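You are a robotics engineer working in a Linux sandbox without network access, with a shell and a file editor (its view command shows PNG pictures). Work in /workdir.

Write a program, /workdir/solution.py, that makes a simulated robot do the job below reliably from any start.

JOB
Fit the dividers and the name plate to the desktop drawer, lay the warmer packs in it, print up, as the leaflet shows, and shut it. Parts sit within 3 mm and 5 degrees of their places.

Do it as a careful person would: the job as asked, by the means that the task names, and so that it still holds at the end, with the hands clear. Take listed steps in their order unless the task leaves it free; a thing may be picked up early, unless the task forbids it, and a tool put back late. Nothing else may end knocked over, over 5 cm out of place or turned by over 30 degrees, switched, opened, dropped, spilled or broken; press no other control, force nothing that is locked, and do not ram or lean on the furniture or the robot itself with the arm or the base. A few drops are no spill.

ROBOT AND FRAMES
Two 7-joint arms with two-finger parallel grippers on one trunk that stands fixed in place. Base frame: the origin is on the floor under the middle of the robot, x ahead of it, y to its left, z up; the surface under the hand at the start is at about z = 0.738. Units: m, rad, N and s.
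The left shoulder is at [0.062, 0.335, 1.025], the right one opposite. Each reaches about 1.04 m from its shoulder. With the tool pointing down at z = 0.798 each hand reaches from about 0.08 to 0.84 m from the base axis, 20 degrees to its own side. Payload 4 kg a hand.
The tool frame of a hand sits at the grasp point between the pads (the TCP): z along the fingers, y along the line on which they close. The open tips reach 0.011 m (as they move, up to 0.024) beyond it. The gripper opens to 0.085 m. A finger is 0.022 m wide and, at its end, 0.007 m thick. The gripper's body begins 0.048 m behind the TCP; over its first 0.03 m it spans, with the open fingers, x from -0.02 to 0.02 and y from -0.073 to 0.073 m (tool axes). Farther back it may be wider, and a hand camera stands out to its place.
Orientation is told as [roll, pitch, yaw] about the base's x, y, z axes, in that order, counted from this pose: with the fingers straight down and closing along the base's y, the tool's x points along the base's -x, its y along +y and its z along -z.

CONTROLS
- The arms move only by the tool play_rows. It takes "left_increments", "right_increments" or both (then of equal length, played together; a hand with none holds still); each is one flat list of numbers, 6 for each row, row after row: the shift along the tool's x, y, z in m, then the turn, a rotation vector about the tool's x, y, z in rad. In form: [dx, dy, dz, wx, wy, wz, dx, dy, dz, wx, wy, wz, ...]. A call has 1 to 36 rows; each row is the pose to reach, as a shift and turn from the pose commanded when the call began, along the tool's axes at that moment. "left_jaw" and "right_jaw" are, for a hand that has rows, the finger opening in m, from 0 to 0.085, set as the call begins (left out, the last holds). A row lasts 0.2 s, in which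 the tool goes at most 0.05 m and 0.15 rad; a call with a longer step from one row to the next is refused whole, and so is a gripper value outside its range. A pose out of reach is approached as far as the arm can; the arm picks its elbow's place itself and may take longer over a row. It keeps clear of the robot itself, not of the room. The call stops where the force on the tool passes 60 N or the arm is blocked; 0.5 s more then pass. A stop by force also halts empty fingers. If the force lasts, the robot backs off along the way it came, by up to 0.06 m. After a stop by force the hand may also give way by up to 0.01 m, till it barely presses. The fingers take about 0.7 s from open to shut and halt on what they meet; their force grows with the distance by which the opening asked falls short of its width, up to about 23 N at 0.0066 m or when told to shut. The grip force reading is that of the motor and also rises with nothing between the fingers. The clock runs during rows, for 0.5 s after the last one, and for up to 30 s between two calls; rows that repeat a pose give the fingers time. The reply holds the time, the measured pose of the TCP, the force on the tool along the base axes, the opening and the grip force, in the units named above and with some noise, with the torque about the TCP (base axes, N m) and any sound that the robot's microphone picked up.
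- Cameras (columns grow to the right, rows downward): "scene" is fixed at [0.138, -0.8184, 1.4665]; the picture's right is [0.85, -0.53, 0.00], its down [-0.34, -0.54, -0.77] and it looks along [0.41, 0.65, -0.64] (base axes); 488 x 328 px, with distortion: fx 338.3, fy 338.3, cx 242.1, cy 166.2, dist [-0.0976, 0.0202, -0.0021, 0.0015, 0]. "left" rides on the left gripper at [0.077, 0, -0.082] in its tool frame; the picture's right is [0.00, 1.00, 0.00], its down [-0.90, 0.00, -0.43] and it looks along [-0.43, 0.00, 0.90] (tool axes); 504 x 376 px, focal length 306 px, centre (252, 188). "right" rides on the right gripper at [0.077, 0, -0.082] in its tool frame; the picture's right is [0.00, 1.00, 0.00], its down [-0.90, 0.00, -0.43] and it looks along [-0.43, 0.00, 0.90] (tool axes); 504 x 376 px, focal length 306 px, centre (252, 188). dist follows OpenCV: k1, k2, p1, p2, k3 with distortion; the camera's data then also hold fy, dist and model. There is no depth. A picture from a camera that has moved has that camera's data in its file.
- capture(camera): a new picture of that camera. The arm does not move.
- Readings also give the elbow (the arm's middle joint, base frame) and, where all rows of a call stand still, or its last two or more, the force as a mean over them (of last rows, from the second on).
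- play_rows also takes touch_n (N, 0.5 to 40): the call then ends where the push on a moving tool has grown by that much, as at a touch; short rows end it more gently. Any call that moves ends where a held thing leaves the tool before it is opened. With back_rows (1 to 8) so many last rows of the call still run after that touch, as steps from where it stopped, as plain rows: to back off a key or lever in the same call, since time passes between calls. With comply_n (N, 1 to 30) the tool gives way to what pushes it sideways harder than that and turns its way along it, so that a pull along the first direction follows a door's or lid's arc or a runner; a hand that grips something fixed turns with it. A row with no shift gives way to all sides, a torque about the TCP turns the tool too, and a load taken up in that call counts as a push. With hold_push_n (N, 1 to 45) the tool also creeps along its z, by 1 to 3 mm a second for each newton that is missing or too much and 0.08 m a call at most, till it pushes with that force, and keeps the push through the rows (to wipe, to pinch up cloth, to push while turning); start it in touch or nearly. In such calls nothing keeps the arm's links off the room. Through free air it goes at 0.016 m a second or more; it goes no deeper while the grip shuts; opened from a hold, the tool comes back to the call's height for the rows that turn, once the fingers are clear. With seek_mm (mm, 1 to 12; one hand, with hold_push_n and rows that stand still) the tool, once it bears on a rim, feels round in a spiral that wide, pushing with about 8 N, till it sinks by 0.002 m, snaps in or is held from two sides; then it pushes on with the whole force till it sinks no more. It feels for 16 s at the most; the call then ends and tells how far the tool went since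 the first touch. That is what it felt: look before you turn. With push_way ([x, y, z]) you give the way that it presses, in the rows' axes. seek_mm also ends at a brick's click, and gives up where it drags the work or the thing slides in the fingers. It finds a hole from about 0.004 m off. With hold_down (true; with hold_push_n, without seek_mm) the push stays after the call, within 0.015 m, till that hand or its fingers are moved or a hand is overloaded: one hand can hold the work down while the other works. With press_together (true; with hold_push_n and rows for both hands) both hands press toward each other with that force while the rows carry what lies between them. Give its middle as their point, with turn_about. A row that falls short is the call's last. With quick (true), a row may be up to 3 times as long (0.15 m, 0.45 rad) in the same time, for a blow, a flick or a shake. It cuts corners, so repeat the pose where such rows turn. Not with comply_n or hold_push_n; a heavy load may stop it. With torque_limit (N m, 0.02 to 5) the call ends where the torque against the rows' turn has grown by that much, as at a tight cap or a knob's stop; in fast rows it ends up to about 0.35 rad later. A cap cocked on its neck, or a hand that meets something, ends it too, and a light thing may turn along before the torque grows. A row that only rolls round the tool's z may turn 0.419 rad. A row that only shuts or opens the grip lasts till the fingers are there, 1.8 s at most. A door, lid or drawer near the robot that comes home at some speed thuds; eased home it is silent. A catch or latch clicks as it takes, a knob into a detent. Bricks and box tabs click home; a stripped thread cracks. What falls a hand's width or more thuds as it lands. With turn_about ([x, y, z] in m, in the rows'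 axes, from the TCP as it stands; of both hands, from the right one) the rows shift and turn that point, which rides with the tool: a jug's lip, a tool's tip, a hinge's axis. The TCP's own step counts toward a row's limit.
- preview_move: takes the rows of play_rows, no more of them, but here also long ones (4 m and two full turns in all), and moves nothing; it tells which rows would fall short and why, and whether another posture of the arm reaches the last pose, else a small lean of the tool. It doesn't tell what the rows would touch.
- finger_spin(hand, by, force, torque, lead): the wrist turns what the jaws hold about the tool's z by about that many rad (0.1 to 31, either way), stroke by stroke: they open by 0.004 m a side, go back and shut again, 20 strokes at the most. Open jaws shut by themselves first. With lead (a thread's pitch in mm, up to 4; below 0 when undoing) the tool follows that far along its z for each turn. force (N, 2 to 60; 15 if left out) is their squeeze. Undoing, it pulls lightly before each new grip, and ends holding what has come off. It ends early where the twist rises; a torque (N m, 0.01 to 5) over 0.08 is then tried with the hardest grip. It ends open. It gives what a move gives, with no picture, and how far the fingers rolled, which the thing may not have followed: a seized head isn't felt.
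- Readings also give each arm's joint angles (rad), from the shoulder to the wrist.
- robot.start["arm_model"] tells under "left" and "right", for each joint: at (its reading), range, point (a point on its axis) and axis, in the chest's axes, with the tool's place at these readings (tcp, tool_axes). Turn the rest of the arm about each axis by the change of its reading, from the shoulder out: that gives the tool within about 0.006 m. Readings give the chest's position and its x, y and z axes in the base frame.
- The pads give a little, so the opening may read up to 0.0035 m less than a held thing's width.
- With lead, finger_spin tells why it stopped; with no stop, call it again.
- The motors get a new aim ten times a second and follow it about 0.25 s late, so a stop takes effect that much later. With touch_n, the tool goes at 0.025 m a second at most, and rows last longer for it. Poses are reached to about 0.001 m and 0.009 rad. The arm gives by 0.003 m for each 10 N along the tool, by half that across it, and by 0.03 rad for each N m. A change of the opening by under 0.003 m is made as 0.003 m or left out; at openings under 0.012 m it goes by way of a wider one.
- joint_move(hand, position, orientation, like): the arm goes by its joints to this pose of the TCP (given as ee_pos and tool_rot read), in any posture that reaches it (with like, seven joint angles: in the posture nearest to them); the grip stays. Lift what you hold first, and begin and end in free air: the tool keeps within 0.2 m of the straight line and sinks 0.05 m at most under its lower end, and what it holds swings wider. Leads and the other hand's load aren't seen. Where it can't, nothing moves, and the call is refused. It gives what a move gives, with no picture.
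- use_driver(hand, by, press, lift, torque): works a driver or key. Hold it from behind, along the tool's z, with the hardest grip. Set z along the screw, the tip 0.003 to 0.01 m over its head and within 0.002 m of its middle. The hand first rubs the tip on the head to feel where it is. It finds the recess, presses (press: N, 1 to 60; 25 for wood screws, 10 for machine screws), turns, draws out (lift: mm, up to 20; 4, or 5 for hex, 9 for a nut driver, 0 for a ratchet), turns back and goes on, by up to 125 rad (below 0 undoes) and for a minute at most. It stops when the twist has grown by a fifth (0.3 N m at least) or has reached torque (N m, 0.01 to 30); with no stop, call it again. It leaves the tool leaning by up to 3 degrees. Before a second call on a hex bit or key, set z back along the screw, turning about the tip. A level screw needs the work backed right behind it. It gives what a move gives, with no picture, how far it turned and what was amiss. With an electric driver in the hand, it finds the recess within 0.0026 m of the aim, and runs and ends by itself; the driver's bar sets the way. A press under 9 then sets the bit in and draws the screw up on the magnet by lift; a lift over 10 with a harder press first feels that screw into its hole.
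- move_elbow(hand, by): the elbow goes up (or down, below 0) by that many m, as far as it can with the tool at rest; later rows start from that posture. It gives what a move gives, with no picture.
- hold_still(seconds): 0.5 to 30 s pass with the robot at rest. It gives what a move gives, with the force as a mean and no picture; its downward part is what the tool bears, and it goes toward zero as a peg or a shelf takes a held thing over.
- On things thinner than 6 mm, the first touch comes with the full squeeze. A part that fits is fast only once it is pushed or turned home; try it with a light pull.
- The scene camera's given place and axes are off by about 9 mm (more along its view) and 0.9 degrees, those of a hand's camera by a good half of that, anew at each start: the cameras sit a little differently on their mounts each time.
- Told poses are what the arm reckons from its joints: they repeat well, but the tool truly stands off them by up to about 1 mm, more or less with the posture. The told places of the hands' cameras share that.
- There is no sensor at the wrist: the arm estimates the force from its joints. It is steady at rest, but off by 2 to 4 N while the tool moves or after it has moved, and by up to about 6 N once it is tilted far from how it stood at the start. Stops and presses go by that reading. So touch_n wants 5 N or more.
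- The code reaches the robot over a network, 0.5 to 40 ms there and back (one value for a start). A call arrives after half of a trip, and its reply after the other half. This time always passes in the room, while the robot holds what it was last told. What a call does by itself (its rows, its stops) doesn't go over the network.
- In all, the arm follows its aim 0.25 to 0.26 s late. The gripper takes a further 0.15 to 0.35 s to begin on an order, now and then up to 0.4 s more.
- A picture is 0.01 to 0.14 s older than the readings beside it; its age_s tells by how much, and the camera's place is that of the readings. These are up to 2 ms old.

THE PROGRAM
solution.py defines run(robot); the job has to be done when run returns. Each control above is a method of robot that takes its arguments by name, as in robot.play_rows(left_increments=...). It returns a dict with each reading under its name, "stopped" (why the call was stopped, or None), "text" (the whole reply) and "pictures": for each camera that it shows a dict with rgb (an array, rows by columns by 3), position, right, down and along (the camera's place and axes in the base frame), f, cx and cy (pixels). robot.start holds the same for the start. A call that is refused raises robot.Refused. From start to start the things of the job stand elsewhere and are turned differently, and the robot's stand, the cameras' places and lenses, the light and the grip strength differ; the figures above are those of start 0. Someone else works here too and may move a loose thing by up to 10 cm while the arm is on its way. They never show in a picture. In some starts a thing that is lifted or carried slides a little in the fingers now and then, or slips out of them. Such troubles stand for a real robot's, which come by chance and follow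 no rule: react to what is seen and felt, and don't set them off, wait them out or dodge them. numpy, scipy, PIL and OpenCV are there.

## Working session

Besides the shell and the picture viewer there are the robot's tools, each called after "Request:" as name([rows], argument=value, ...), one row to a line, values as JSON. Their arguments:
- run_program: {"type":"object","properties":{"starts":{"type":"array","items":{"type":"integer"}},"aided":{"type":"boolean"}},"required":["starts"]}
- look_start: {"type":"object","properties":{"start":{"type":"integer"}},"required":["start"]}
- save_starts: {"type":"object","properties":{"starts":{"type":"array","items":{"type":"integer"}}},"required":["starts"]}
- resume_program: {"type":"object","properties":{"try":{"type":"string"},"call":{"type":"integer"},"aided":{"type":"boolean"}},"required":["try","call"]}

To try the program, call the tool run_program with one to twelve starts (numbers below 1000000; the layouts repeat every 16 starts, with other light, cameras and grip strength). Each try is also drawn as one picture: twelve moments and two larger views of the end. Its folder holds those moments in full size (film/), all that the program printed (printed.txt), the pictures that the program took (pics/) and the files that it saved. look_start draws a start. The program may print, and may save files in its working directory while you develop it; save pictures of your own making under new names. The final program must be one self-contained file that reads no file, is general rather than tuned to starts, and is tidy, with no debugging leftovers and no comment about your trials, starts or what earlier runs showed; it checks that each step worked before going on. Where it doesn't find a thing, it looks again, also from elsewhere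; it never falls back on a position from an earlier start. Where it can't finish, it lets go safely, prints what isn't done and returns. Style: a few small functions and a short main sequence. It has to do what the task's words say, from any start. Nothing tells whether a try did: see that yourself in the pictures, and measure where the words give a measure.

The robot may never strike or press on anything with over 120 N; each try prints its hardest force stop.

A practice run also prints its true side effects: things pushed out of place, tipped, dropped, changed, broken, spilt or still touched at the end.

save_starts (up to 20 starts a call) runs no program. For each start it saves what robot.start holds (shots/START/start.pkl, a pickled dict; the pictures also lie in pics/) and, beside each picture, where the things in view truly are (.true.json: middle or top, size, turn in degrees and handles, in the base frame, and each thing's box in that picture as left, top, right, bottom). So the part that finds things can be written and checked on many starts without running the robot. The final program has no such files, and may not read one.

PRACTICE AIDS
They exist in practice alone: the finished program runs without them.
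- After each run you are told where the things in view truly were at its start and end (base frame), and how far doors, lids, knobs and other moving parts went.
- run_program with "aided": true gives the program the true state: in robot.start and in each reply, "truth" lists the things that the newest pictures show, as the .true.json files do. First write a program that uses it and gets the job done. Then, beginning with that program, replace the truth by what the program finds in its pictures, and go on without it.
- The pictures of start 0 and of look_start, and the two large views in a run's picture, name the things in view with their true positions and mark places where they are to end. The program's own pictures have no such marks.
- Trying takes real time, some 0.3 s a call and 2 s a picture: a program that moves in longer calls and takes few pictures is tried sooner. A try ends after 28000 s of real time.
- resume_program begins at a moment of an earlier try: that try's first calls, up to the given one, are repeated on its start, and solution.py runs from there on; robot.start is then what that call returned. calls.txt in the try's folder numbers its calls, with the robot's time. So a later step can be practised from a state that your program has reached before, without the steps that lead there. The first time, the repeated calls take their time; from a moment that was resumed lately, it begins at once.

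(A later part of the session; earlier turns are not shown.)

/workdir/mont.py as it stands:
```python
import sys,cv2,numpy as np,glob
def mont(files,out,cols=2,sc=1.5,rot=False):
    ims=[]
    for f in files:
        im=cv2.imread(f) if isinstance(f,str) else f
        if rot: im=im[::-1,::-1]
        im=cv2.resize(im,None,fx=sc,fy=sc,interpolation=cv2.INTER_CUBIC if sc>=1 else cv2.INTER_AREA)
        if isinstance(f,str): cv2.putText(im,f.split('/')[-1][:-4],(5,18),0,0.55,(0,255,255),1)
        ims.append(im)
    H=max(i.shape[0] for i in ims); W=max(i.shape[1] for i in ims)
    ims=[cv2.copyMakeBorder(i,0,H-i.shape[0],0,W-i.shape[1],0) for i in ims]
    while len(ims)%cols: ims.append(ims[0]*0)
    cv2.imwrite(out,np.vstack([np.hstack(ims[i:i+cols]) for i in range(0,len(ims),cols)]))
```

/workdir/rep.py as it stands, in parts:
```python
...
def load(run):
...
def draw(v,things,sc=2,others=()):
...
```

```bash
cd /workdir && d=$(ls -d runs/* | tail -1); echo $d; cat $d/notes.txt; tail -5 $d/printed.txt
```

```text
runs/010_start7
6 drawer 0.8037 [586.7 127.9 766.3 0.0 0.0 105.9]
14 calibrated left 0.8657 [4.9 3.0 7.9 13.3 3.9 1.0] [589.7 121.1 758.1 0.0 0.0 106.3] 0.1768
17 pull 0.02376 0.0232 2.902
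18 pull 0.02386 0.0232 5.501
19 pull 0.02386 0.0232 7.003
20 pull 0.02396 0.0232 10.21
25 measure drawer left 0.8767 [-0.5 -0.1 0.2 0.0 0.0 -0.0]
25 opening 0.2005
27 tray 0.9083 [576.0 459.0 743.5 0.0 0.0 188.2]
36 calibrated right 0.8286 [-1.8 -6.0 2.4 -3.6 -5.4 9.2] [566.0 119.0 759.1 0.0 0.0 100.1] 0.2004
40 part 0.9966 [0.3 0.6 0.1 3.0 0.0 1.4]
43 grip 0.004 (22.7) (1.8 -1.1 -0.6)
48 measure drawer left 0.8345 [-0.1 1.2 0.1 0.0 0.0 0.8]
49 side 0.834 [0.2 -1.4 0.8 0.4 -1.2 -8.4]
49 inhand 0.852 [-2.6 -0.2 1.3 11.8 -3.9 3.0]
50 TRY 0 0
51    0.036 [-0.1 -0.6 35.8 -2.2 -1.8 2.2] (-0.43 -0.256 -0.3) (0.0536 -0.157 0.14)
52    0.033 [0.3 0.1 33.1 -2.2 -1.8 2.2] (0.43 0.256 0.1) (-0.0774 0.0284 0.21)
53    0.031 [0.2 -0.2 31.0 -2.2 -1.8 2.2] (0.416 1.06 -0.9) (-0.184 0.07 0.16)
54    0.029 [-0.2 -0.2 28.7 -2.2 -1.8 2.2] (0.252 0.476 -1.4) (-0.0966 0.131 0.13)
55    0.027 [-0.2 0.2 27.5 -0.2 -3.8 2.1] (0.551 0.444 -0.9) (-0.0237 0.153 0.14)
56    0.024 [-0.1 0.1 24.6 -0.2 -1.8 0.1] (0.593 0.841 -0.3) (-0.0138 0.152 0.08)
57    0.02 [0.1 0.0 20.5 -0.2 -1.8 0.1] (0.558 1.45 0.2) (-0.148 0.117 0.09)
58 side 0.8407 [0.3 -1.3 0.6 1.1 -1.4 -8.1]
58   inhand 0.8649 [0.3 -0.2 -0.1 5.0 -2.4 -0.4]
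60 TRY 0 0.0012
61    0.036 [0.1 1.4 36.4 -0.2 -1.8 2.1] (0.263 0.575 -1.4) (-0.19 0.0104 0.02)
62    0.033 [-0.1 0.9 33.2 -2.2 -2.8 2.2] (-0.497 0.0534 -0.6) (-0.117 -0.0578 0.09)
63    0.031 [-0.0 0.8 31.0 -2.2 -2.8 2.2] (0.266 -0.33 -0.6) (0.033 0.0266 0.11)
64    0.029 [-0.2 0.8 28.8 -2.2 -2.8 2.2] (0.682 0.731 -0.1) (-0.133 0.0746 0.15)
65    0.027 [-0.1 0.7 27.5 -0.2 -3.8 2.1] (0.583 0.742 -0.6) (-0.132 -0.0159 0.08)
66    0.024 [-0.1 0.3 23.7 -2.2 -3.8 0.2] (0.86 0.511 -0.1) (-0.0916 -0.0103 0.15)
67    0.02 [-0.1 0.4 20.2 -2.2 -1.8 0.2] (0.387 -0.142 0.7) (-0.0341 -0.0366 0.1)
68 side 0.8518 [0.3 -1.4 0.7 0.5 -0.9 -8.0]
68   inhand 0.8919 [0.5 -0.3 -0.4 4.5 0.4 -0.8]
70 TRY 0 -0.0012
71    0.036 [-0.5 -2.2 36.4 -2.2 -1.8 2.2] (0.558 1.45 -0.7) (-0.116 0.0426 0.11)
72    0.033 [-0.2 -2.1 32.9 -2.2 -1.8 2.2] (-0.344 0.54 -0.4) (-0.0306 -0.0973 0.1)
73    0.031 [-0.5 -1.8 31.3 -0.2 -1.8 2.1] (-0.234 0.629 -0.7) (-0.143 -0.115 0.11)
74    0.029 [-0.3 -1.6 29.0 -0.2 -1.8 0.1] (0.671 0.632 -0.3) (-0.1 0.00074 0.01)
75    0.027 [-0.0 -0.8 27.0 -0.2 0.2 0.1] (0.373 0.664 0.2) (-0.0032 -0.0298 0.11)
76    0.024 [-0.1 -0.6 25.2 3.8 0.2 1.1] (0.000838 2.82 0.7) (0.0419 0.0156 0.09)
77    0.02 [-0.2 -0.1 20.7 3.8 -1.8 1.1] (1.06 2.4 -0.4) (0.0948 0.0401 0.12)
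78 side 0.8575 [0.4 -1.4 0.6 0.9 -1.7 -7.9]
78   inhand 0.8249 [-0.2 -0.0 -1.1 1.8 3.9 -0.9]
80 TRY 0 0.002
81    0.036 [-0.5 1.8 36.5 -0.2 -2.8 2.1] (0.49 -1.06 -1) (0.128 0.0667 0.05)
82    0.033 [-0.5 1.4 33.6 -2.2 -1.8 3.2] (-0.174 -0.685 -1) (0.105 -0.0515 0.09)
83    0.031 [-0.5 1.3 30.8 -0.2 -1.8 2.1] (0.164 0.586 -0.6) (-0.124 0.0636 0.05)
84    0.029 [-0.4 1.5 29.7 -0.2 -1.8 2.1] (0.717 0.124 0.1) (-0.0412 0.0849 0.02)
85    0.027 [-0.1 1.2 27.2 -2.2 -3.8 -0.8] (0.753 -0.483 -0.2) (-0.000328 0.0906 0)
86    0.024 [-0.1 0.7 24.5 -4.2 -1.8 0.2] (-0.131 -0.288 -1) (-0.273 0.0796 0.03)
87    0.02 [-0.3 0.9 20.5 -2.2 -3.8 0.2] (0.153 0.486 -0.8) (-0.182 -0.0106 0.1)
88 side 0.8384 [0.7 -1.3 0.6 1.2 -2.0 -8.1]
88   inhand 0.9024 [0.2 -0.3 -0.7 2.8 2.9 -1.2]
90 TRY 0 -0.002
91    0.036 [-0.6 -2.6 35.8 -2.2 -1.8 2.2] (2.02 0.0846 -0.1) (-0.0131 0.253 0.17)
92    0.033 [-0.4 -2.3 33.6 -0.2 -1.8 3.1] (1.3 0.866 0.3) (-0.101 0.182 0.17)
93    0.031 [-0.7 -2.5 31.3 -2.2 -0.8 2.2] (0.838 0.312 -0.7) (-0.000328 0.0906 0.04)
94    0.029 [-0.5 -2.2 29.9 1.8 5.2 2.1] (0.924 1.11 2.8) (-0.112 0.264 0.09)
95    0.027 [-0.7 -1.8 29.4 2.8 7.2 4.1] (0.842 2.22 4) (-0.0873 0.311 0.14)
96    0.024 [-0.8 -2.6 25.1 0.8 7.2 6.1] (1.77 2.42 1.5) (-0.0307 0.556 0.31)
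97    0.02 [-0.9 -2.6 21.6 -0.2 7.2 6.1] (1.82 1.01 1.1) (-0.067 0.5 0.23)
98 side 0.8464 [0.3 -1.4 0.8 0.6 -0.8 -8.2]
98   inhand 0.8811 [0.6 -0.0 -0.2 4.5 39.2 -0.6]
100 TRY 0.0012 0
101    0.036 [0.6 -0.8 36.4 5.2 -3.7 -3.3] (1.67 0.525 -0.3) (-0.165 0.239 0.03)
102    0.033 [0.7 -0.6 33.1 5.2 -3.7 -5.3] (0.707 0.0246 -0.2) (-0.039 0.105 0.1)
103    0.031 [0.7 -0.7 30.5 5.2 -3.7 -3.3] (0.902 0.909 -0.5) (-0.101 0.182 0.09)
104    0.029 [0.6 -0.5 29.7 5.2 -3.7 -3.3] (-0.124 0.717 -0.6) (-0.0895 0.00961 0.08)
105    0.027 [0.7 -0.6 27.4 5.2 -4.7 -3.3] (-0.0674 0.309 -0.8) (0.0181 -0.113 0.12)
106    0.024 [0.5 -0.4 24.6 -2.8 -2.7 -1.6] (0.725 1.13 -0.5) (0.00214 0.0199 0.06)
107    0.02 [0.5 -0.0 20.7 2.2 -4.7 -3.4] (1.23 2.99 0.1) (0.0298 -0.0032 0.04)
108 side 0.8457 [0.4 -1.3 0.6 1.1 -1.4 -8.0]
108   inhand 0.8758 [-0.1 -0.1 -0.3 0.6 6.4 -0.9]
110 TRY -0.0012 0
111    0.036 [-1.4 -0.9 36.2 -2.8 -4.7 -1.6] (1.27 0.568 -1.3) (-0.0199 0.00214 0.13)
112    0.033 [-1.5 -1.0 33.4 -2.8 -4.7 -1.6] (0.685 -0.174 -0.8) (0.0884 -0.0196 0.12)
113    0.031 [-1.5 -1.2 30.5 -2.8 -4.7 -1.6] (0.927 0.202 -0.3) (-0.0113 0.0817 0.11)
114    0.029 [-1.4 -1.1 29.8 -1.8 -3.7 -3.6] (1.1 -0.0181 -0.2) (0.0838 0.0312 0.09)
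115    0.027 [-0.6 -0.8 28.3 -0.8 -3.7 -1.5] (2.77 -0.399 0.6) (0.191 0.0901 0.13)
116    0.024 [-0.5 -0.9 25.4 0.2 4.3 -1.5] (2.68 0.617 2.1) (0.0114 0.2 0.11)
117    0.02 [-0.3 -0.3 21.4 4.2 0.3 -1.4] (3.58 2.43 1.2) (-0.012 0.263 0.09)
118 side 0.8352 [0.3 -1.4 0.6 1.0 -1.3 -8.1]
118   inhand 0.8696 [-0.8 -0.1 0.1 -1.1 14.9 -0.6]
120 TRY 0.002 0
121    0.036 [1.7 -1.1 36.0 -1.8 -2.7 -1.6] (0.245 -0.529 -1.1) (0.065 0.0433 0.13)
122    0.033 [1.1 -1.0 33.4 -1.8 -4.7 -1.6] (-0.153 -0.486 -1.2) (0.0575 -0.0263 0.15)
123    0.031 [0.7 -1.2 31.0 -1.8 -2.7 -1.6] (-1.26 -0.468 -0.9) (-0.0312 0.0838 0.06)
124    0.029 [0.7 -0.7 29.3 -1.8 -2.7 -1.6] (-1.98 0.313 -0.5) (-0.11 0.00181 0.2)
125    0.027 [0.4 -0.4 27.1 -1.8 -4.7 -0.6] (-2.18 0.334 -0.2) (-0.0231 -0.0277 0.24)
126    0.024 [0.7 -0.9 25.1 0.2 -4.7 -0.5] (-2.73 0.796 0.7) (-0.0483 -0.0753 0.23)
127    0.02 [0.6 -0.1 21.0 2.2 -3.7 -1.4] (-1.96 1.42 0.6) (-0.0508 -0.0046 0.16)
128 side 0.8438 [0.3 -1.4 0.7 1.1 -1.4 -8.0]
128   inhand 0.9054 [-0.3 -0.2 0.0 0.0 14.2 -0.8]
130 TRY 0 0
131    0.036 [-0.5 -0.8 36.4 0.2 2.3 -0.5] (0.913 1.01 0.1) (-0.129 0.205 0.09)
132    0.033 [-0.6 -1.0 33.1 0.2 2.3 -0.5] (0.508 0.046 -0.1) (-0.0191 0.103 0.09)
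133    0.031 [-0.8 -1.0 31.1 0.2 2.3 -0.5] (1.07 -0.316 -0.8) (0.038 0.167 0.15)
134    0.029 [-0.9 -1.2 29.4 0.2 2.3 -0.5] (1.32 0.159 -0.1) (0.0622 0.205 0.24)
135    0.027 [-0.6 -1.1 26.8 0.2 2.3 -0.5] (-0.0641 -0.597 -0.2) (0.157 -0.037 0.28)
136    0.024 [-0.4 -0.8 24.5 0.2 2.3 -0.5] (1.24 1.27 -0.7) (-0.136 -0.0458 0.29)
137    0.02 [-0.1 -0.5 21.2 4.2 5.3 -2.4] (1.61 1.84 1) (0.223 0.207 0.17)
138 side 0.8394 [0.2 -1.3 0.7 0.8 -1.3 -8.1]
138   inhand 0.849 [-0.5 -0.1 0.1 1.4 10.9 -0.9]
140    0.03 [-0.5 -1.4 30.1 0.2 2.3 0.5] (0.3 -0.2 0)
141    0.018 [-0.5 -0.4 19.1 4.2 4.3 -1.4] (3.4 -0.8 0.2)
142    0.015 [-0.1 -0.3 15.7 4.2 2.3 -1.4] (4.4 -1.5 0.2)
143    0.012 [-0.2 -0.2 12.0 4.2 2.3 -1.4] (3.7 -0.3 -0.3)
144    0.006 [-0.2 -0.4 6.7 4.2 2.3 -1.4] (3.9 -0.5 -0.4)
145    0.002 [-0.1 -0.4 3.1 4.2 -6.7 -1.3] (2.8 -0.1 2)
146    0 [0.2 -0.4 1.9 4.2 -8.7 -1.3] (2.9 0.4 2.2)
147    -0.001 [0.1 -0.2 1.0 4.2 -8.7 -1.3] (2.6 0.3 1.6)
148    -0.002 [0.2 -0.2 0.9 4.2 -8.7 -1.3] (1.9 0.6 3.4)
157 part 1 [-1.1 1.3 0.2 4.4 0.0 0.8]
160 grip 0.004 (22.6) (1 0.6 -0.4)
165 measure drawer left 0.7985 [-1.1 -1.2 -0.0 0.0 0.0 0.2]
166 side 0.8304 [1.5 -0.1 0.6 0.3 -1.3 -9.7]
166 inhand 0.8057 [-0.3 -0.1 1.6 0.7 -10.2 1.3]
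167 TRY 0 0
168    0.036 [-0.3 0.2 36.5 -2.3 3.8 5.8] (-0.0887 0.11 -0.7) (-0.137 0.0349 0.15)
169    0.033 [-0.4 0.1 33.1 -2.3 3.8 5.8] (0.0107 0.0994 -1.3) (-0.0809 0.0892 0.18)
170    0.031 [-0.5 0.3 30.9 -2.3 3.8 5.8] (-0.167 0.32 -0.7) (-0.0465 0.0352 0.24)
171    0.029 [-0.6 0.2 28.7 -2.3 3.8 5.8] (0.454 -0.451 0.1) (0.0505 0.0951 0.26)
172    0.027 [-0.5 0.2 27.5 -2.3 3.8 5.8] (0.231 0.277 -0.5) (-0.0465 0.0352 0.18)
173    0.024 [0.0 0.8 24.5 -2.3 5.8 3.8] (0.0535 0.497 -0.1) (0.0352 0.0465 0.12)
174    0.02 [-0.2 0.8 20.4 -1.3 5.8 0.8] (0.913 1.01 -0.3) (0.0693 0.0831 0.09)
175 side 0.8416 [1.4 -0.2 0.9 0.7 -0.9 -9.4]
175   inhand 0.7289 [-7.6 0.0 -0.1 4.1 1.0 -0.3]
177 TRY 0 0.0012
178    0.036 [-0.5 1.4 36.0 -2.3 3.8 5.8] (0.451 0.454 -1.1) (-0.248 0.127 0.09)
179    0.033 [-0.3 1.2 33.5 -2.3 3.8 5.8] (0.529 0.245 -1.8) (-0.134 0.0647 0.16)
180    0.031 [-0.3 1.3 31.0 -2.3 3.8 5.8] (-0.21 -0.078 -1) (-0.0838 -0.0312 0.18)
181    0.029 [-0.3 1.5 28.7 -2.3 3.8 5.8] (0.181 -1.13 -0.9) (0.114 0.028 0.19)
182    0.027 [-0.2 1.1 27.4 -2.3 3.8 5.8] (-0.217 -1.08 -0.2) (-0.0231 -0.0277 0.15)
183    0.024 [-0.4 1.2 23.7 -4.3 3.8 0.8] (-0.349 -1.37 -0.5) (-0.195 -0.0393 0.04)
184    0.02 [-0.1 1.2 20.6 2.7 1.8 -1.3] (0.181 -1.13 -0.2) (-0.157 0.037 0.13)
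185 side 0.843 [1.6 -0.2 0.7 0.1 -0.7 -9.5]
185   inhand 0.7771 [-7.5 0.0 -0.0 3.9 3.6 -0.5]
187 TRY 0 -0.0012
188    0.036 [-0.8 -0.9 36.6 2.7 1.8 0.7] (-0.32 -0.167 -0.5) (0.0782 0.0721 0.2)
189    0.033 [-0.4 -0.7 33.0 2.7 1.8 0.7] (0.132 0.288 -0.7) (-0.0412 0.0849 0.16)
190    0.031 [-0.1 -0.5 31.0 3.7 1.8 0.7] (-0.398 0.0428 -0.1) (-0.0132 -0.0288 0.18)
191    0.029 [-0.6 -0.5 29.5 4.7 3.8 0.7] (-0.497 0.0535 0.3) (-0.0362 -0.0564 0.16)
192    0.027 [-0.5 -0.4 27.3 3.7 1.8 0.7] (0.564 -0.362 -0.3) (0.0728 0.0223 0.13)
193    0.024 [-0.4 0.2 24.8 5.7 5.8 0.7] (2.14 2.08 0.9) (0.128 0.157 0.09)
194    0.02 [-0.4 0.3 19.8 5.7 3.8 -1.3] (0.264 3.39 0.1) (-0.0223 0.0728 0.09)
195 side 0.8419 [1.6 -0.3 0.8 -0.1 -1.5 -10.0]
195   inhand 0.7108 [-7.1 0.0 -0.1 5.6 7.2 -0.5]
197 TRY 0 0.002
198    0.036 [-0.7 2.3 36.5 4.7 1.8 0.7] (-0.0994 0.0107 -1) (0.0916 0.0103 0.06)
199    0.033 [-0.5 2.0 33.7 4.7 1.8 0.7] (0.223 -0.728 -0.9) (0.201 -0.00151 0.07)
200    0.031 [-0.6 2.2 31.2 4.7 1.8 0.7] (1.68 -0.281 0) (0.0523 0.206 0.13)
201    0.029 [-0.4 2.3 29.2 2.7 1.8 0.7] (0.863 -0.395 -0.1) (0.0029 0.12 0.13)
202    0.027 [-0.6 1.7 27.3 2.7 -0.2 -1.3] (1.04 -0.615 0.1) (-0.123 0.0736 0.1)
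203    0.024 [-0.6 1.6 25.3 -1.3 -3.2 -3.3] (2.16 -2.34 1.1) (-0.196 -0.0493 0.1)
204    0.02 [-0.6 1.3 20.9 -1.3 -0.2 -1.3] (2.1 -2.94 0.6) (-0.17 -0.0823 0.17)
205 side 0.8481 [1.5 -0.3 0.8 -0.0 -0.7 -9.5]
205   inhand 0.7229 [-7.1 0.0 0.2 4.3 0.6 -0.5]
207 TRY 0 -0.002
208    0.036 [-0.7 -1.6 35.9 1.7 1.8 0.7] (0.728 0.223 -1.2) (0.0483 0.0753 0.05)
209    0.033 [-0.8 -1.5 33.4 1.7 1.8 0.7] (1.43 1.15 -0.4) (-0.175 0.24 0.11)
210    0.031 [-1.1 -1.3 30.8 3.7 3.8 0.7] (1.6 -0.0717 0.2) (0.0466 0.246 0.08)
211    0.029 [-0.7 -1.2 29.4 3.7 3.8 0.7] (1.08 -0.217 0.4) (0.111 0.0987 0.16)
212    0.027 [-0.5 -0.4 27.1 3.7 3.8 0.7] (2.39 0.748 -0.4) (0.16 0.174 0.04)
213    0.024 [-0.4 0.0 25.5 5.7 3.8 0.7] (3.18 2.47 0.8) (0.0939 0.312 0.04)
214    0.02 [-0.4 0.4 20.4 7.7 1.8 -1.4] (2.11 3.7 0.8) (0.0303 0.188 0.03)
215 side 0.8462 [1.5 -0.2 0.7 0.5 -0.7 -9.5]
215   inhand 0.7622 [-7.5 0.0 0.1 6.2 6.9 -0.5]
217 TRY 0.0012 0
218    0.036 [0.2 0.5 35.9 2.7 1.8 0.7] (1.25 0.369 -1) (-0.161 0.188 0.15)
219    0.033 [0.1 0.6 33.1 4.7 1.8 0.7] (0.675 -0.274 -0.5) (0.0263 0.0575 0.18)
220    0.031 [-0.0 0.8 30.9 4.7 3.8 0.7] (0.341 0.366 -0.6) (-0.0188 0.0121 0.22)
221    0.029 [0.1 0.8 28.8 4.7 3.8 0.7] (-0.0214 -0.199 -1.2) (0.0739 0.0323 0.25)
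222    0.027 [0.1 0.7 26.6 4.7 1.8 0.7] (0.124 -0.717 -1.1) (0.0913 0.101 0.25)
223    0.024 [-0.0 0.8 24.5 3.7 3.8 0.7] (-0.309 -0.0673 -0.6) (-0.0177 0.022 0.23)
224    0.02 [0.0 0.6 20.5 3.7 3.8 0.7] (0.0138 -0.806 -1.2) (0.076 0.0522 0.18)
225 side 0.8548 [1.4 -0.3 0.9 0.2 -0.4 -9.4]
225   inhand 0.7202 [-7.7 0.1 0.5 6.2 -2.3 -0.3]
227 TRY -0.0012 0
228    0.036 [-2.3 0.3 36.3 2.7 1.8 0.7] (1.3 -1.04 -1.2) (0.0498 0.276 0.12)
229    0.033 [-2.5 0.5 33.3 2.7 1.8 0.7] (0.422 -0.749 -0.4) (0.0327 0.117 0.13)
230    0.031 [-2.4 0.6 32.3 2.7 6.8 2.7] (1.65 -1.49 0.6) (0.119 0.359 0.2)
231    0.029 [-2.4 0.4 30.9 2.7 12.8 2.7] (1.91 -0.91 2.6) (0.105 0.512 0.16)
232    0.027 [-2.4 0.3 29.6 2.7 12.8 0.7] (1.38 -1.15 2.4) (0.141 0.468 0.14)
233    0.024 [-2.8 0.6 26.3 2.7 12.8 2.7] (1.35 -0.547 2.3) (0.0218 0.39 0.12)
234    0.02 [-2.7 0.5 22.1 2.7 12.8 2.7] (1.41 0.0491 3.2) (-0.144 0.347 0.18)
235 side 0.8468 [1.4 -0.3 0.9 0.4 -0.7 -9.6]
235   inhand 0.7376 [1.3 0.1 1.5 4.9 90.9 -0.3]
237 TRY 0.002 0
238    0.036 [0.3 0.1 36.6 0.5 3.7 2.3] (0.76 0.522 -0.7) (-0.0944 0.151 0.05)
239    0.033 [0.6 -0.0 33.4 0.5 3.7 2.3] (0.32 0.167 -0.9) (-0.0575 0.0263 0.07)
240    0.031 [0.4 -0.1 30.9 0.5 3.7 2.3] (0.639 0.334 -1.3) (-0.0632 0.0671 0.12)
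241    0.029 [0.8 -0.0 28.9 0.5 3.7 2.3] (1.23 0.17 -0.8) (-0.0379 0.115 0.13)
242    0.027 [0.9 0.2 26.6 0.5 3.7 2.3] (1.34 1.26 -0.5) (-0.21 0.103 0.11)
243    0.024 [0.9 0.6 24.4 0.5 5.7 -1.7] (1.41 1.86 0.6) (-0.135 0.0547 0.12)
244    0.02 [0.8 0.8 20.2 0.5 2.7 0.3] (2.26 1.37 -0.2) (-0.195 -0.0393 0.06)
245 side 0.8415 [1.4 -0.3 1.0 0.2 -0.4 -9.5]
245   inhand 0.7593 [-8.5 0.0 0.2 3.6 -0.8 -0.2]
247 TRY 0 0
248    0.036 [-1.6 0.0 36.2 0.5 3.7 2.3] (0.312 -0.838 -0.3) (0.147 0.0546 0.03)
249    0.033 [-1.6 -0.1 33.1 0.5 3.7 2.3] (0.127 -1.62 0.5) (0.273 0.0109 0.1)
250    0.031 [-1.4 -0.3 32.2 -1.5 8.7 1.1] (1.13 -1.63 1.6) (0.221 0.278 0.09)
251    0.029 [-1.3 -0.1 30.5 -1.5 14.7 1.1] (0.742 -0.583 2.8) (0.0619 0.295 0.12)
252    0.027 [-1.2 -0.2 28.8 -1.5 14.7 1.1] (0.468 -1.26 2.7) (0.175 0.223 0.15)
253    0.024 [-1.6 0.2 25.8 -1.5 14.7 1.1] (1.25 -0.537 2.2) (0.0353 0.328 0.11)
254    0.02 [-1.2 0.2 22.1 -1.5 14.7 1.1] (1.36 0.457 2.7) (-0.136 0.326 0.13)
255 side 0.8499 [1.5 -0.2 0.7 0.1 -1.5 -9.7]
255   inhand 0.7426 [-0.2 0.0 1.6 1.2 84.1 0.2]
257    0.03 [-0.6 0.5 31.1 1.5 0.8 0.5] (1.9 -0.1 -1.3)
258    0.018 [0.6 1.0 17.9 3.5 -1.2 -1.2] (5.1 1.6 0.3)
259    0.015 [0.5 0.9 15.8 3.5 0.8 0.8] (4.1 1.2 0.5)
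260    0.012 [0.3 0.7 13.1 3.5 0.8 -1.2] (3.9 1.3 0.5)
261    0.006 [0.5 0.5 6.5 3.5 0.8 -1.2] (3.7 0.9 0.4)
262    0.002 [0.4 0.7 2.7 3.5 0.8 -1.2] (4.1 1.5 1.3)
263    0 [0.4 1.0 1.1 1.5 -1.2 0.5] (4.3 0.6 0.9)
264    -0.001 [0.3 0.7 0.4 3.5 -3.2 -1.2] (3.1 1.3 1.6)
265    -0.002 [0.3 0.7 0.1 1.5 -6.2 -1.5] (2.7 1.2 1.5)
```

View /workdir/runs/010_start7/film.png

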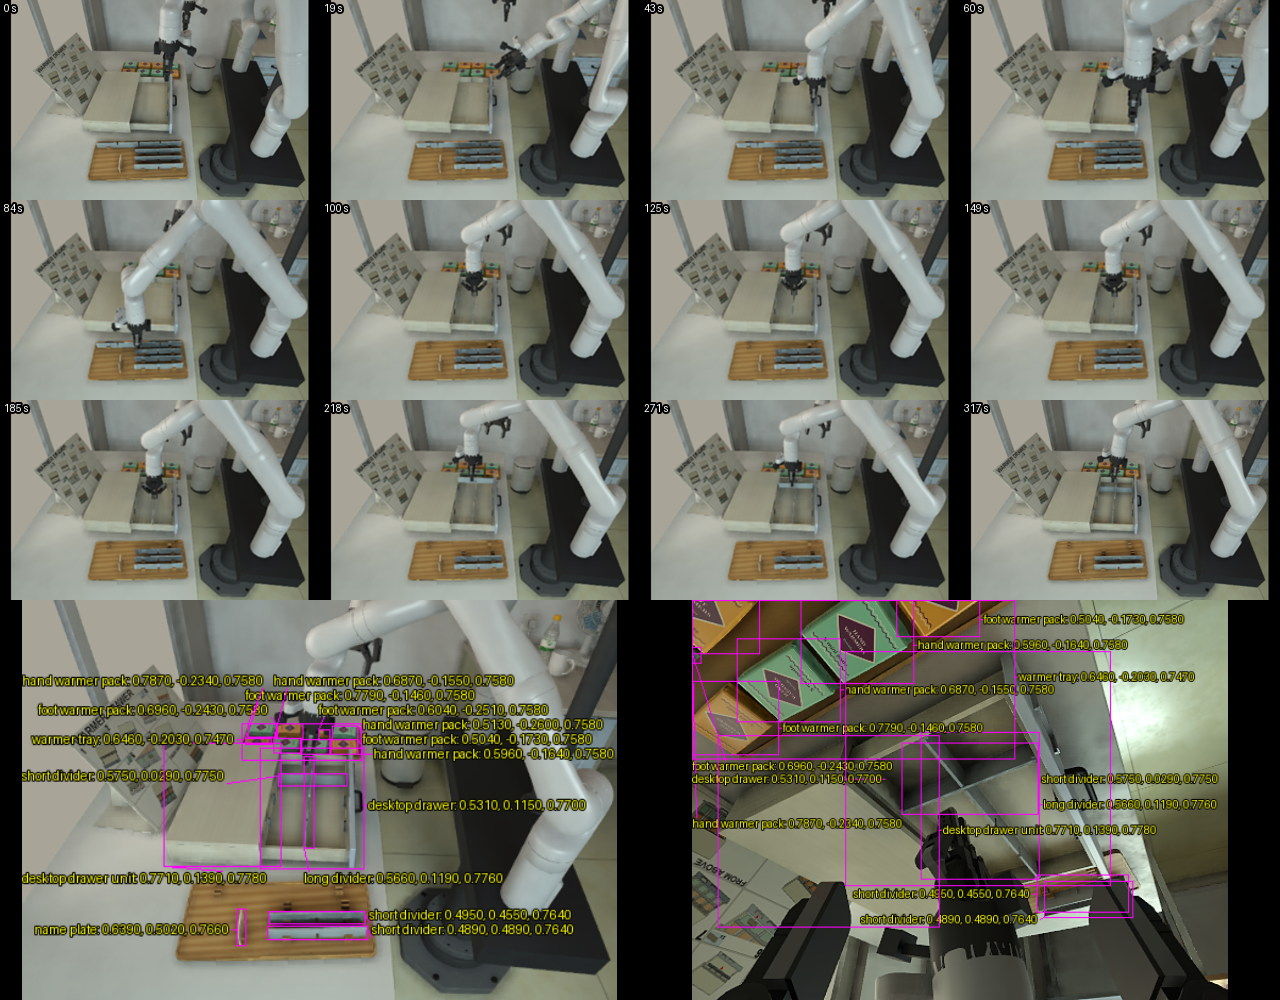

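```bash
cd /workdir && cat > t3.py <<'E'
from rep import *
log,arms,V=load('010_start7')
print([(v.call,v.arm.side) for v in V])
sel=[v for v in V if v.call in (39,47,48,57,97,151,156,164,165,174,234,267)]
mont([draw(v,[],1) for v in sel],'my/a.png',3,1.2)
for t in V[-1].truth: print(t)
E
python t3.py
```

```text
[(5, 'left'), (7, 'left'), (9, 'left'), (11, 'left'), (13, 'left'), (24, 'left'), (26, 'left'), (29, 'right'), (31, 'right'), (33, 'right'), (35, 'right'), (39, 'left'), (47, 'left'), (48, 'right'), (57, 'right'), (67, 'right'), (77, 'right'), (87, 'right'), (97, 'right'), (107, 'right'), (117, 'right'), (127, 'right'), (137, 'right'), (150, 'left'), (156, 'left'), (164, 'left'), (165, 'right'), (174, 'right'), (184, 'right'), (194, 'right'), (204, 'right'), (214, 'right'), (224, 'right'), (234, 'right'), (244, 'right'), (254, 'right'), (267, 'left')]
{'name': 'long divider', 'centre': [0.566, 0.119, 0.776], 'size': [0.359, 0.004, 0.032], 'yaw': -84.0, 'tilt': 1, 'foot_top_z': [0.759, 0.792]}
{'name': 'short divider', 'centre': [0.575, 0.029, 0.775], 'size': [0.189, 0.004, 0.032], 'yaw': 6.0, 'tilt': 0, 'foot_top_z': [0.759, 0.792]}
{'name': 'short divider', 'centre': [0.495, 0.455, 0.764], 'size': [0.189, 0.004, 0.032], 'yaw': 11.0, 'tilt': 0, 'foot_top_z': [0.748, 0.78]}
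{'name': 'short divider', 'centre': [0.489, 0.489, 0.764], 'size': [0.189, 0.004, 0.032], 'yaw': 11.0, 'tilt': 0, 'foot_top_z': [0.748, 0.78]}
{'name': 'name plate', 'centre': [0.639, 0.502, 0.766], 'size': [0.06, 0.003, 0.036], 'yaw': -79.0, 'tilt': 0, 'foot_top_z': [0.748, 0.784]}
{'name': 'foot warmer pack', 'centre': [0.504, -0.173, 0.758], 'size': [0.056, 0.086, 0.02], 'yaw': -82.0, 'tilt': 0, 'foot_top_z': [0.748, 0.768]}
{'name': 'foot warmer pack', 'centre': [0.604, -0.251, 0.758], 'size': [0.056, 0.086, 0.02], 'yaw': -83.0, 'tilt': 0, 'foot_top_z': [0.748, 0.768]}
{'name': 'foot warmer pack', 'centre': [0.696, -0.243, 0.758], 'size': [0.056, 0.086, 0.02], 'yaw': 98.0, 'tilt': 0, 'foot_top_z': [0.748, 0.768]}
{'name': 'foot warmer pack', 'centre': [0.779, -0.146, 0.758], 'size': [0.056, 0.086, 0.02], 'yaw': -81.0, 'tilt': 0, 'foot_top_z': [0.748, 0.768]}
{'name': 'hand warmer pack', 'centre': [0.513, -0.26, 0.758], 'size': [0.056, 0.086, 0.02], 'yaw': -89.0, 'tilt': 0, 'foot_top_z': [0.748, 0.768]}
{'name': 'hand warmer pack', 'centre': [0.596, -0.164, 0.758], 'size': [0.056, 0.086, 0.02], 'yaw': 93.0, 'tilt': 0, 'foot_top_z': [0.748, 0.768]}
{'name': 'hand warmer pack', 'centre': [0.687, -0.155, 0.758], 'size': [0.056, 0.086, 0.02], 'yaw': -88.0, 'tilt': 0, 'foot_top_z': [0.748, 0.768]}
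{'name': 'hand warmer pack', 'centre': [0.787, -0.234, 0.758], 'size': [0.056, 0.086, 0.02], 'yaw': -87.0, 'tilt': 0, 'foot_top_z': [0.748, 0.768]}
{'name': 'desktop drawer', 'centre': [0.531, 0.115, 0.77], 'handles': [[0.433, 0.105, 0.778]], 'moves': 'slides', 'axis': [-0.99, -0.1, 0.0], 'now': 0.2, 'shut_open': [0.0, 0.2]}
{'name': 'desktop drawer unit', 'centre': [0.771, 0.139, 0.778], 'size': [0.4, 0.215, 0.072], 'yaw': -84.0, 'tilt': 0, 'foot_top_z': [0.742, 0.814]}
{'name': 'warmer tray', 'centre': [0.646, -0.203, 0.747], 'size': [0.18, 0.385, 0.01], 'yaw': -85.0, 'tilt': 0, 'foot_top_z': [0.742, 0.752]}
```

View /workdir/my/a.png

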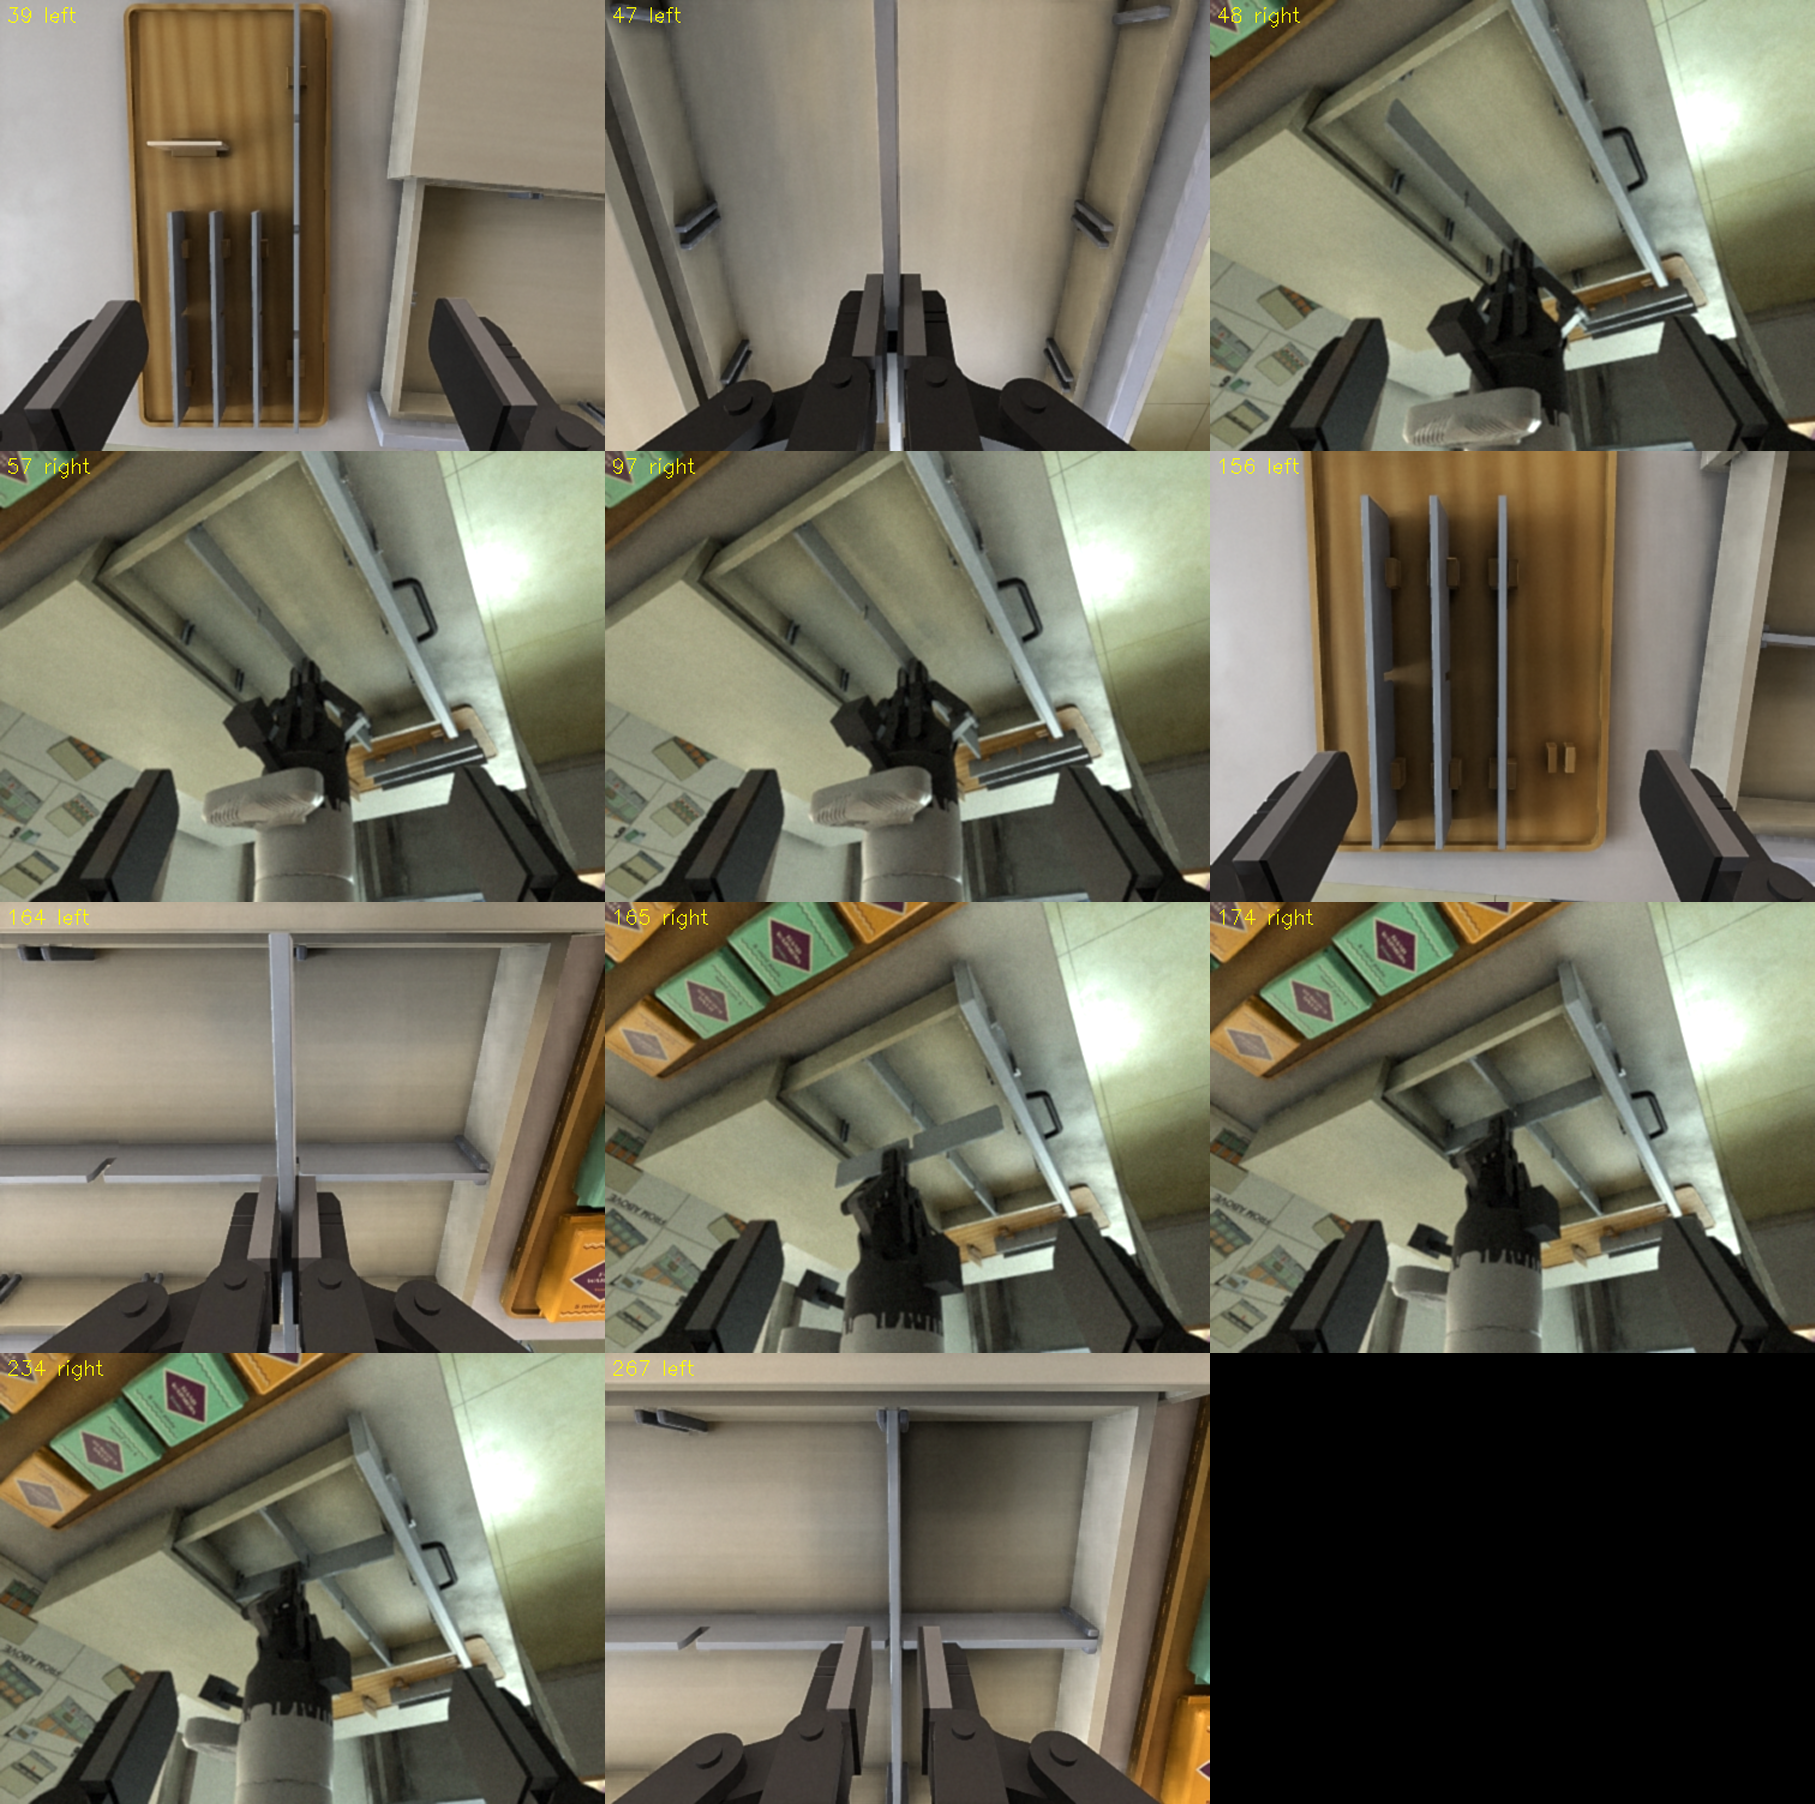

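```bash
cd /workdir && ls -t my | head -40; cat man.py | head -40
```

```text
a.png
cal.pkl
b.png
d.png
c.png
all_right1.png
all_right0.png
all_left1.png
all_left0.png
all_scene1.png
all_scene0.png
import pickle,numpy as np
from scipy.optimize import least_squares
from scipy.spatial.transform import Rotation as Rot
S=[s['pictures']['left'] for s in pickle.load(open('runs/005_start4/ex1.pkl','rb'))]
def uv(i,x,y):
    k=i%4; return (np.array([x-806*(k%2),y-602*(k//2)])+0.5)/1.6-0.5
P0=dict(X=.51,Y=.063,Z=.753,A=.245,hx=.095,hy=.18,t=.008,h=.035,fx=-.115,ft=.012,fh=.058,fb=-.013,fy=.2,ux=.1,uh=.058,c0=0,c1=0,c2=0,w0=0,w1=0,w2=0,
  ky=-.12,kw=.034,kx=-.122,kt=.03,kb=0.0)
obs=[(0,71,198,'fx,-fy,fh'),(0,749,202,'fx,fy,fh'),(0,76,217,'fx+ft,-fy,fh'),(0,743,221,'fx+ft,fy,fh'),
(1,1085,357,'hx,-hy,0'),(1,1065,400,'hx,-hy,h'),(3,1340,960,'hx,hy,0'),(3,1358,1005,'hx,hy,h'),(3,1372,1018,'hx+t,hy+t,h'),(1,1027,438,'ux,-.2,uh'),
(4,85,271,'fx,-fy,fh'),(4,94,309,'fx+ft,-fy,fh'),(4,182,209,'fx,-fy,fb'),(5,947,161,'fx,-fy,fb'),(5,881,337,'fx,-fy,fh'),
(7,988,861,'hx,hy,0'),(7,1408,864,'-hx,hy,0'),(7,955,893,'hx,hy,h'),(7,1437,896,'-hx,hy,h'),(7,932,963,'ux,.2,uh'),(7,1473,961,'fx+ft,fy,fh'),(7,1497,961,'fx,fy,fh'),(7,944,908,'hx+t,hy+t,h'),
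(8,277,319,'-hx,hy,0'),(8,257,355,'-hx,hy,h'),(8,245,369,'-hx-t,hy+t,h'),(10,527,921,'-hx,-hy,0'),(10,546,957,'-hx,-hy,h'),(10,560,969,'-hx-t,-hy-t,h'),
(11,828,698,'ux,.2,uh'),(11,1589,701,'ux,-.2,uh'),(6,368,631,'-hx,-hy,0'),
(5,1068,184,'kx,ky-kw,kb'),(5,1298,186,'kx,ky+kw,kb'),(5,1053,255,'kx,ky-kw,kt'),(5,1306,259,'kx,ky+kw,kt'),
(4,264,227,'kx,ky-kw,kt'),(4,488,228,'kx,ky+kw,kt'),(4,281,204,'kx,ky-kw,kb'),(4,478,205,'kx,ky+kw,kb'),(6,463,735,'kx,ky-kw,kt'),(6,451,946,'kx,ky+kw,kt')]
K=list(P0)
def res(v):
    p=dict(zip(K,v)); R=Rot.from_euler('z',p['A']).as_matrix(); o=np.array([p['X'],p['Y'],p['Z']]); r=[]
    for i,x,y,e in obs:
        s=S[i]; Rc=np.array([s['right'],s['down'],s['along']]).T; C=s['position']+Rc@[p['c0'],p['c1'],p['c2']]; Rc=Rc@Rot.from_rotvec([p['w0'],p['w1'],p['w2']]).as_matrix()
        q=Rc.T@(R@np.array(eval(e,{},p))+o-C); r+=list(q[:2]/q[2]*s['f']+[s['cx']-.5,s['cy']-.5]-uv(i,x,y))
    return r+[p[k]/0.01 for k in ('c0','c1','c2','w0','w1','w2')]
o=least_squares(res,[P0[k] for k in K],loss='soft_l1',x_scale=0.01)
print({k:round(float(v),4) for k,v in zip(K,o.x)}); print(np.round(o.fun,1))
```

```bash
cd /workdir && ls runs/003_start7/pics/*.png runs/005_start4/pics/*.png | tr '\n' ' '; cat ex1.py | head -40; python -c "
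from mont import *
mont(sorted(glob.glob('runs/003_start7/pics/*.png')),'my/a.png',5,0.5)"
```

```text
runs/003_start7/pics/000_left.png runs/003_start7/pics/000_right.png runs/003_start7/pics/000_scene.png runs/003_start7/pics/005_left.png runs/003_start7/pics/007_left.png runs/003_start7/pics/009_left.png runs/003_start7/pics/012_left.png runs/003_start7/pics/014_left.png runs/003_start7/pics/016_left.png runs/003_start7/pics/019_left.png runs/003_start7/pics/022_left.png runs/003_start7/pics/024_left.png runs/003_start7/pics/027_left.png runs/003_start7/pics/029_left.png runs/003_start7/pics/031_left.png runs/003_start7/pics/033_left.png runs/003_start7/pics/036_left.png runs/003_start7/pics/041_left.png runs/003_start7/pics/045_left.png runs/003_start7/pics/047_left.png runs/005_start4/pics/000_left.png runs/005_start4/pics/000_right.png runs/005_start4/pics/000_scene.png runs/005_start4/pics/003_left.png runs/005_start4/pics/006_left.png runs/005_start4/pics/008_left.png runs/005_start4/pics/010_left.png runs/005_start4/pics/013_left.png runs/005_start4/pics/015_left.png runs/005_start4/pics/019_left.png runs/005_start4/pics/021_left.png runs/005_start4/pics/025_left.png runs/005_start4/pics/027_left.png runs/005_start4/pics/029_left.png runs/005_start4/pics/031_left.png runs/005_start4/pics/035_left.png runs/005_start4/pics/039_left.png runs/005_start4/pics/041_left.png runs/005_start4/pics/045_left.png def run(robot):
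    T={t['name']:t for t in robot.start['truth']}
    L=Arm(robot,'left'); Rr=Arm(robot,'right')
    d=T['desktop drawer']; a=np.arctan2(-d['axis'][1],-d['axis'][0]); c=np.array(d['centre']); D=rz(a)
    shots=[]
    Rr.move([0.45,-0.45,1.06])
    shots.append(L.view(c+D@np.array([0.0,0,0.0]),0.36,D@R0))
    for dy in (-0.12,0,0.12):
        shots.append(L.view(c+D@np.array([0.09,dy,0.0]),0.21,D@R0))
    shots.append(L.view(c+D@np.array([-0.07,-0.11,0.03]),0.15,D@R0))
    shots.append(L.view(c+D@np.array([-0.07,-0.11,0.02]),0.15,D@ry(-0.6)@R0))
    L.move(L.p+[0,0,0.1],D@R0)
    shots.append(L.view(c+D@np.array([-0.07,-0.11,0.03]),0.15,D@rz(np.pi/2)@R0))
    shots.append(L.view(c+D@np.array([0.03,0.18,0.02]),0.2,D@rz(np.pi/2)@R0))
    L.move(L.p+[0,0,0.05])
    for dy in (0.12,0,-0.12):
        shots.append(L.view(c+D@np.array([-0.03,dy,0.02]),0.2,D@rz(np.pi*.999)@R0))
    shots.append(L.view(c+D@np.array([0.0,0,0.0]),0.36,D@rz(np.pi*.999)@R0))
    n=T['name plate']; Dn=rz(np.radians(n['yaw']+90))
    L.move(np.array(n['centre'])+[0,0,0.2],Dn@rz(np.pi*.999)@R0)
    shots.append(L.view(n['centre'],0.17,Dn@rz(np.pi*.999)@ry(-0.2)@R0))
    L.move(np.array(n['centre'])+[0,0,0.15],Dn@rz(np.pi/2)@R0)
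    m=T['long divider']
    shots.append(L.view(np.array(m['centre'])+Dn@[-0.08,0.04,0],0.22,Dn@rz(np.pi/2)@ry(-0.3)@R0))
    shots.append(L.view(np.array(m['centre'])+Dn@[0.08,0.03,0],0.22,Dn@rz(np.pi/2)@ry(-0.3)@R0))
    L.move(np.array(n['centre'])+[0,0,0.15],Dn@R0)
    shots.append(L.view(n['centre'],0.18,Dn@ry(-0.3)@R0))
    pickle.dump(shots,open('ex1.pkl','wb'))
```

View /workdir/my/a.png

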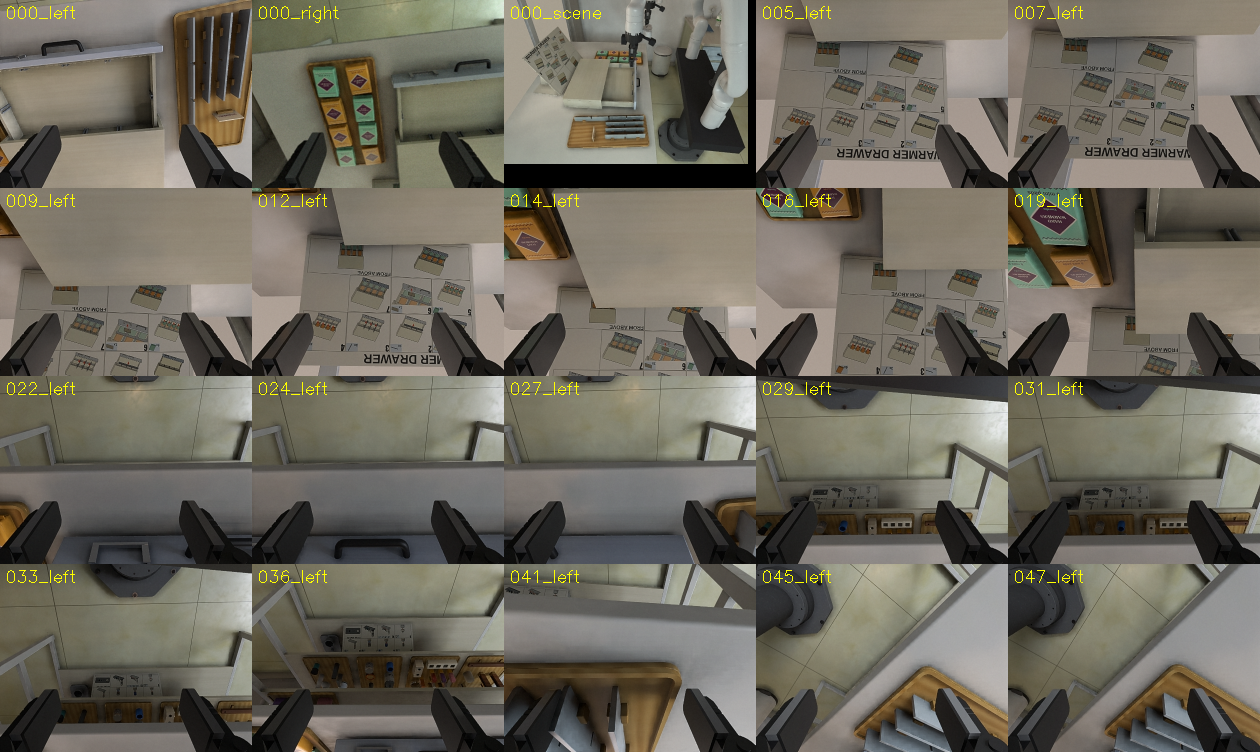

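```bash
cd /workdir && python -c "
from mont import *
a=cv2.imread('runs/003_start7/pics/007_left.png')[60:330,10:450]; b=cv2.imread('runs/003_start7/pics/012_left.png')[80:350,60:500]
mont([a,b],'my/a.png',1,3,True)"
```

```text
(no output)
```

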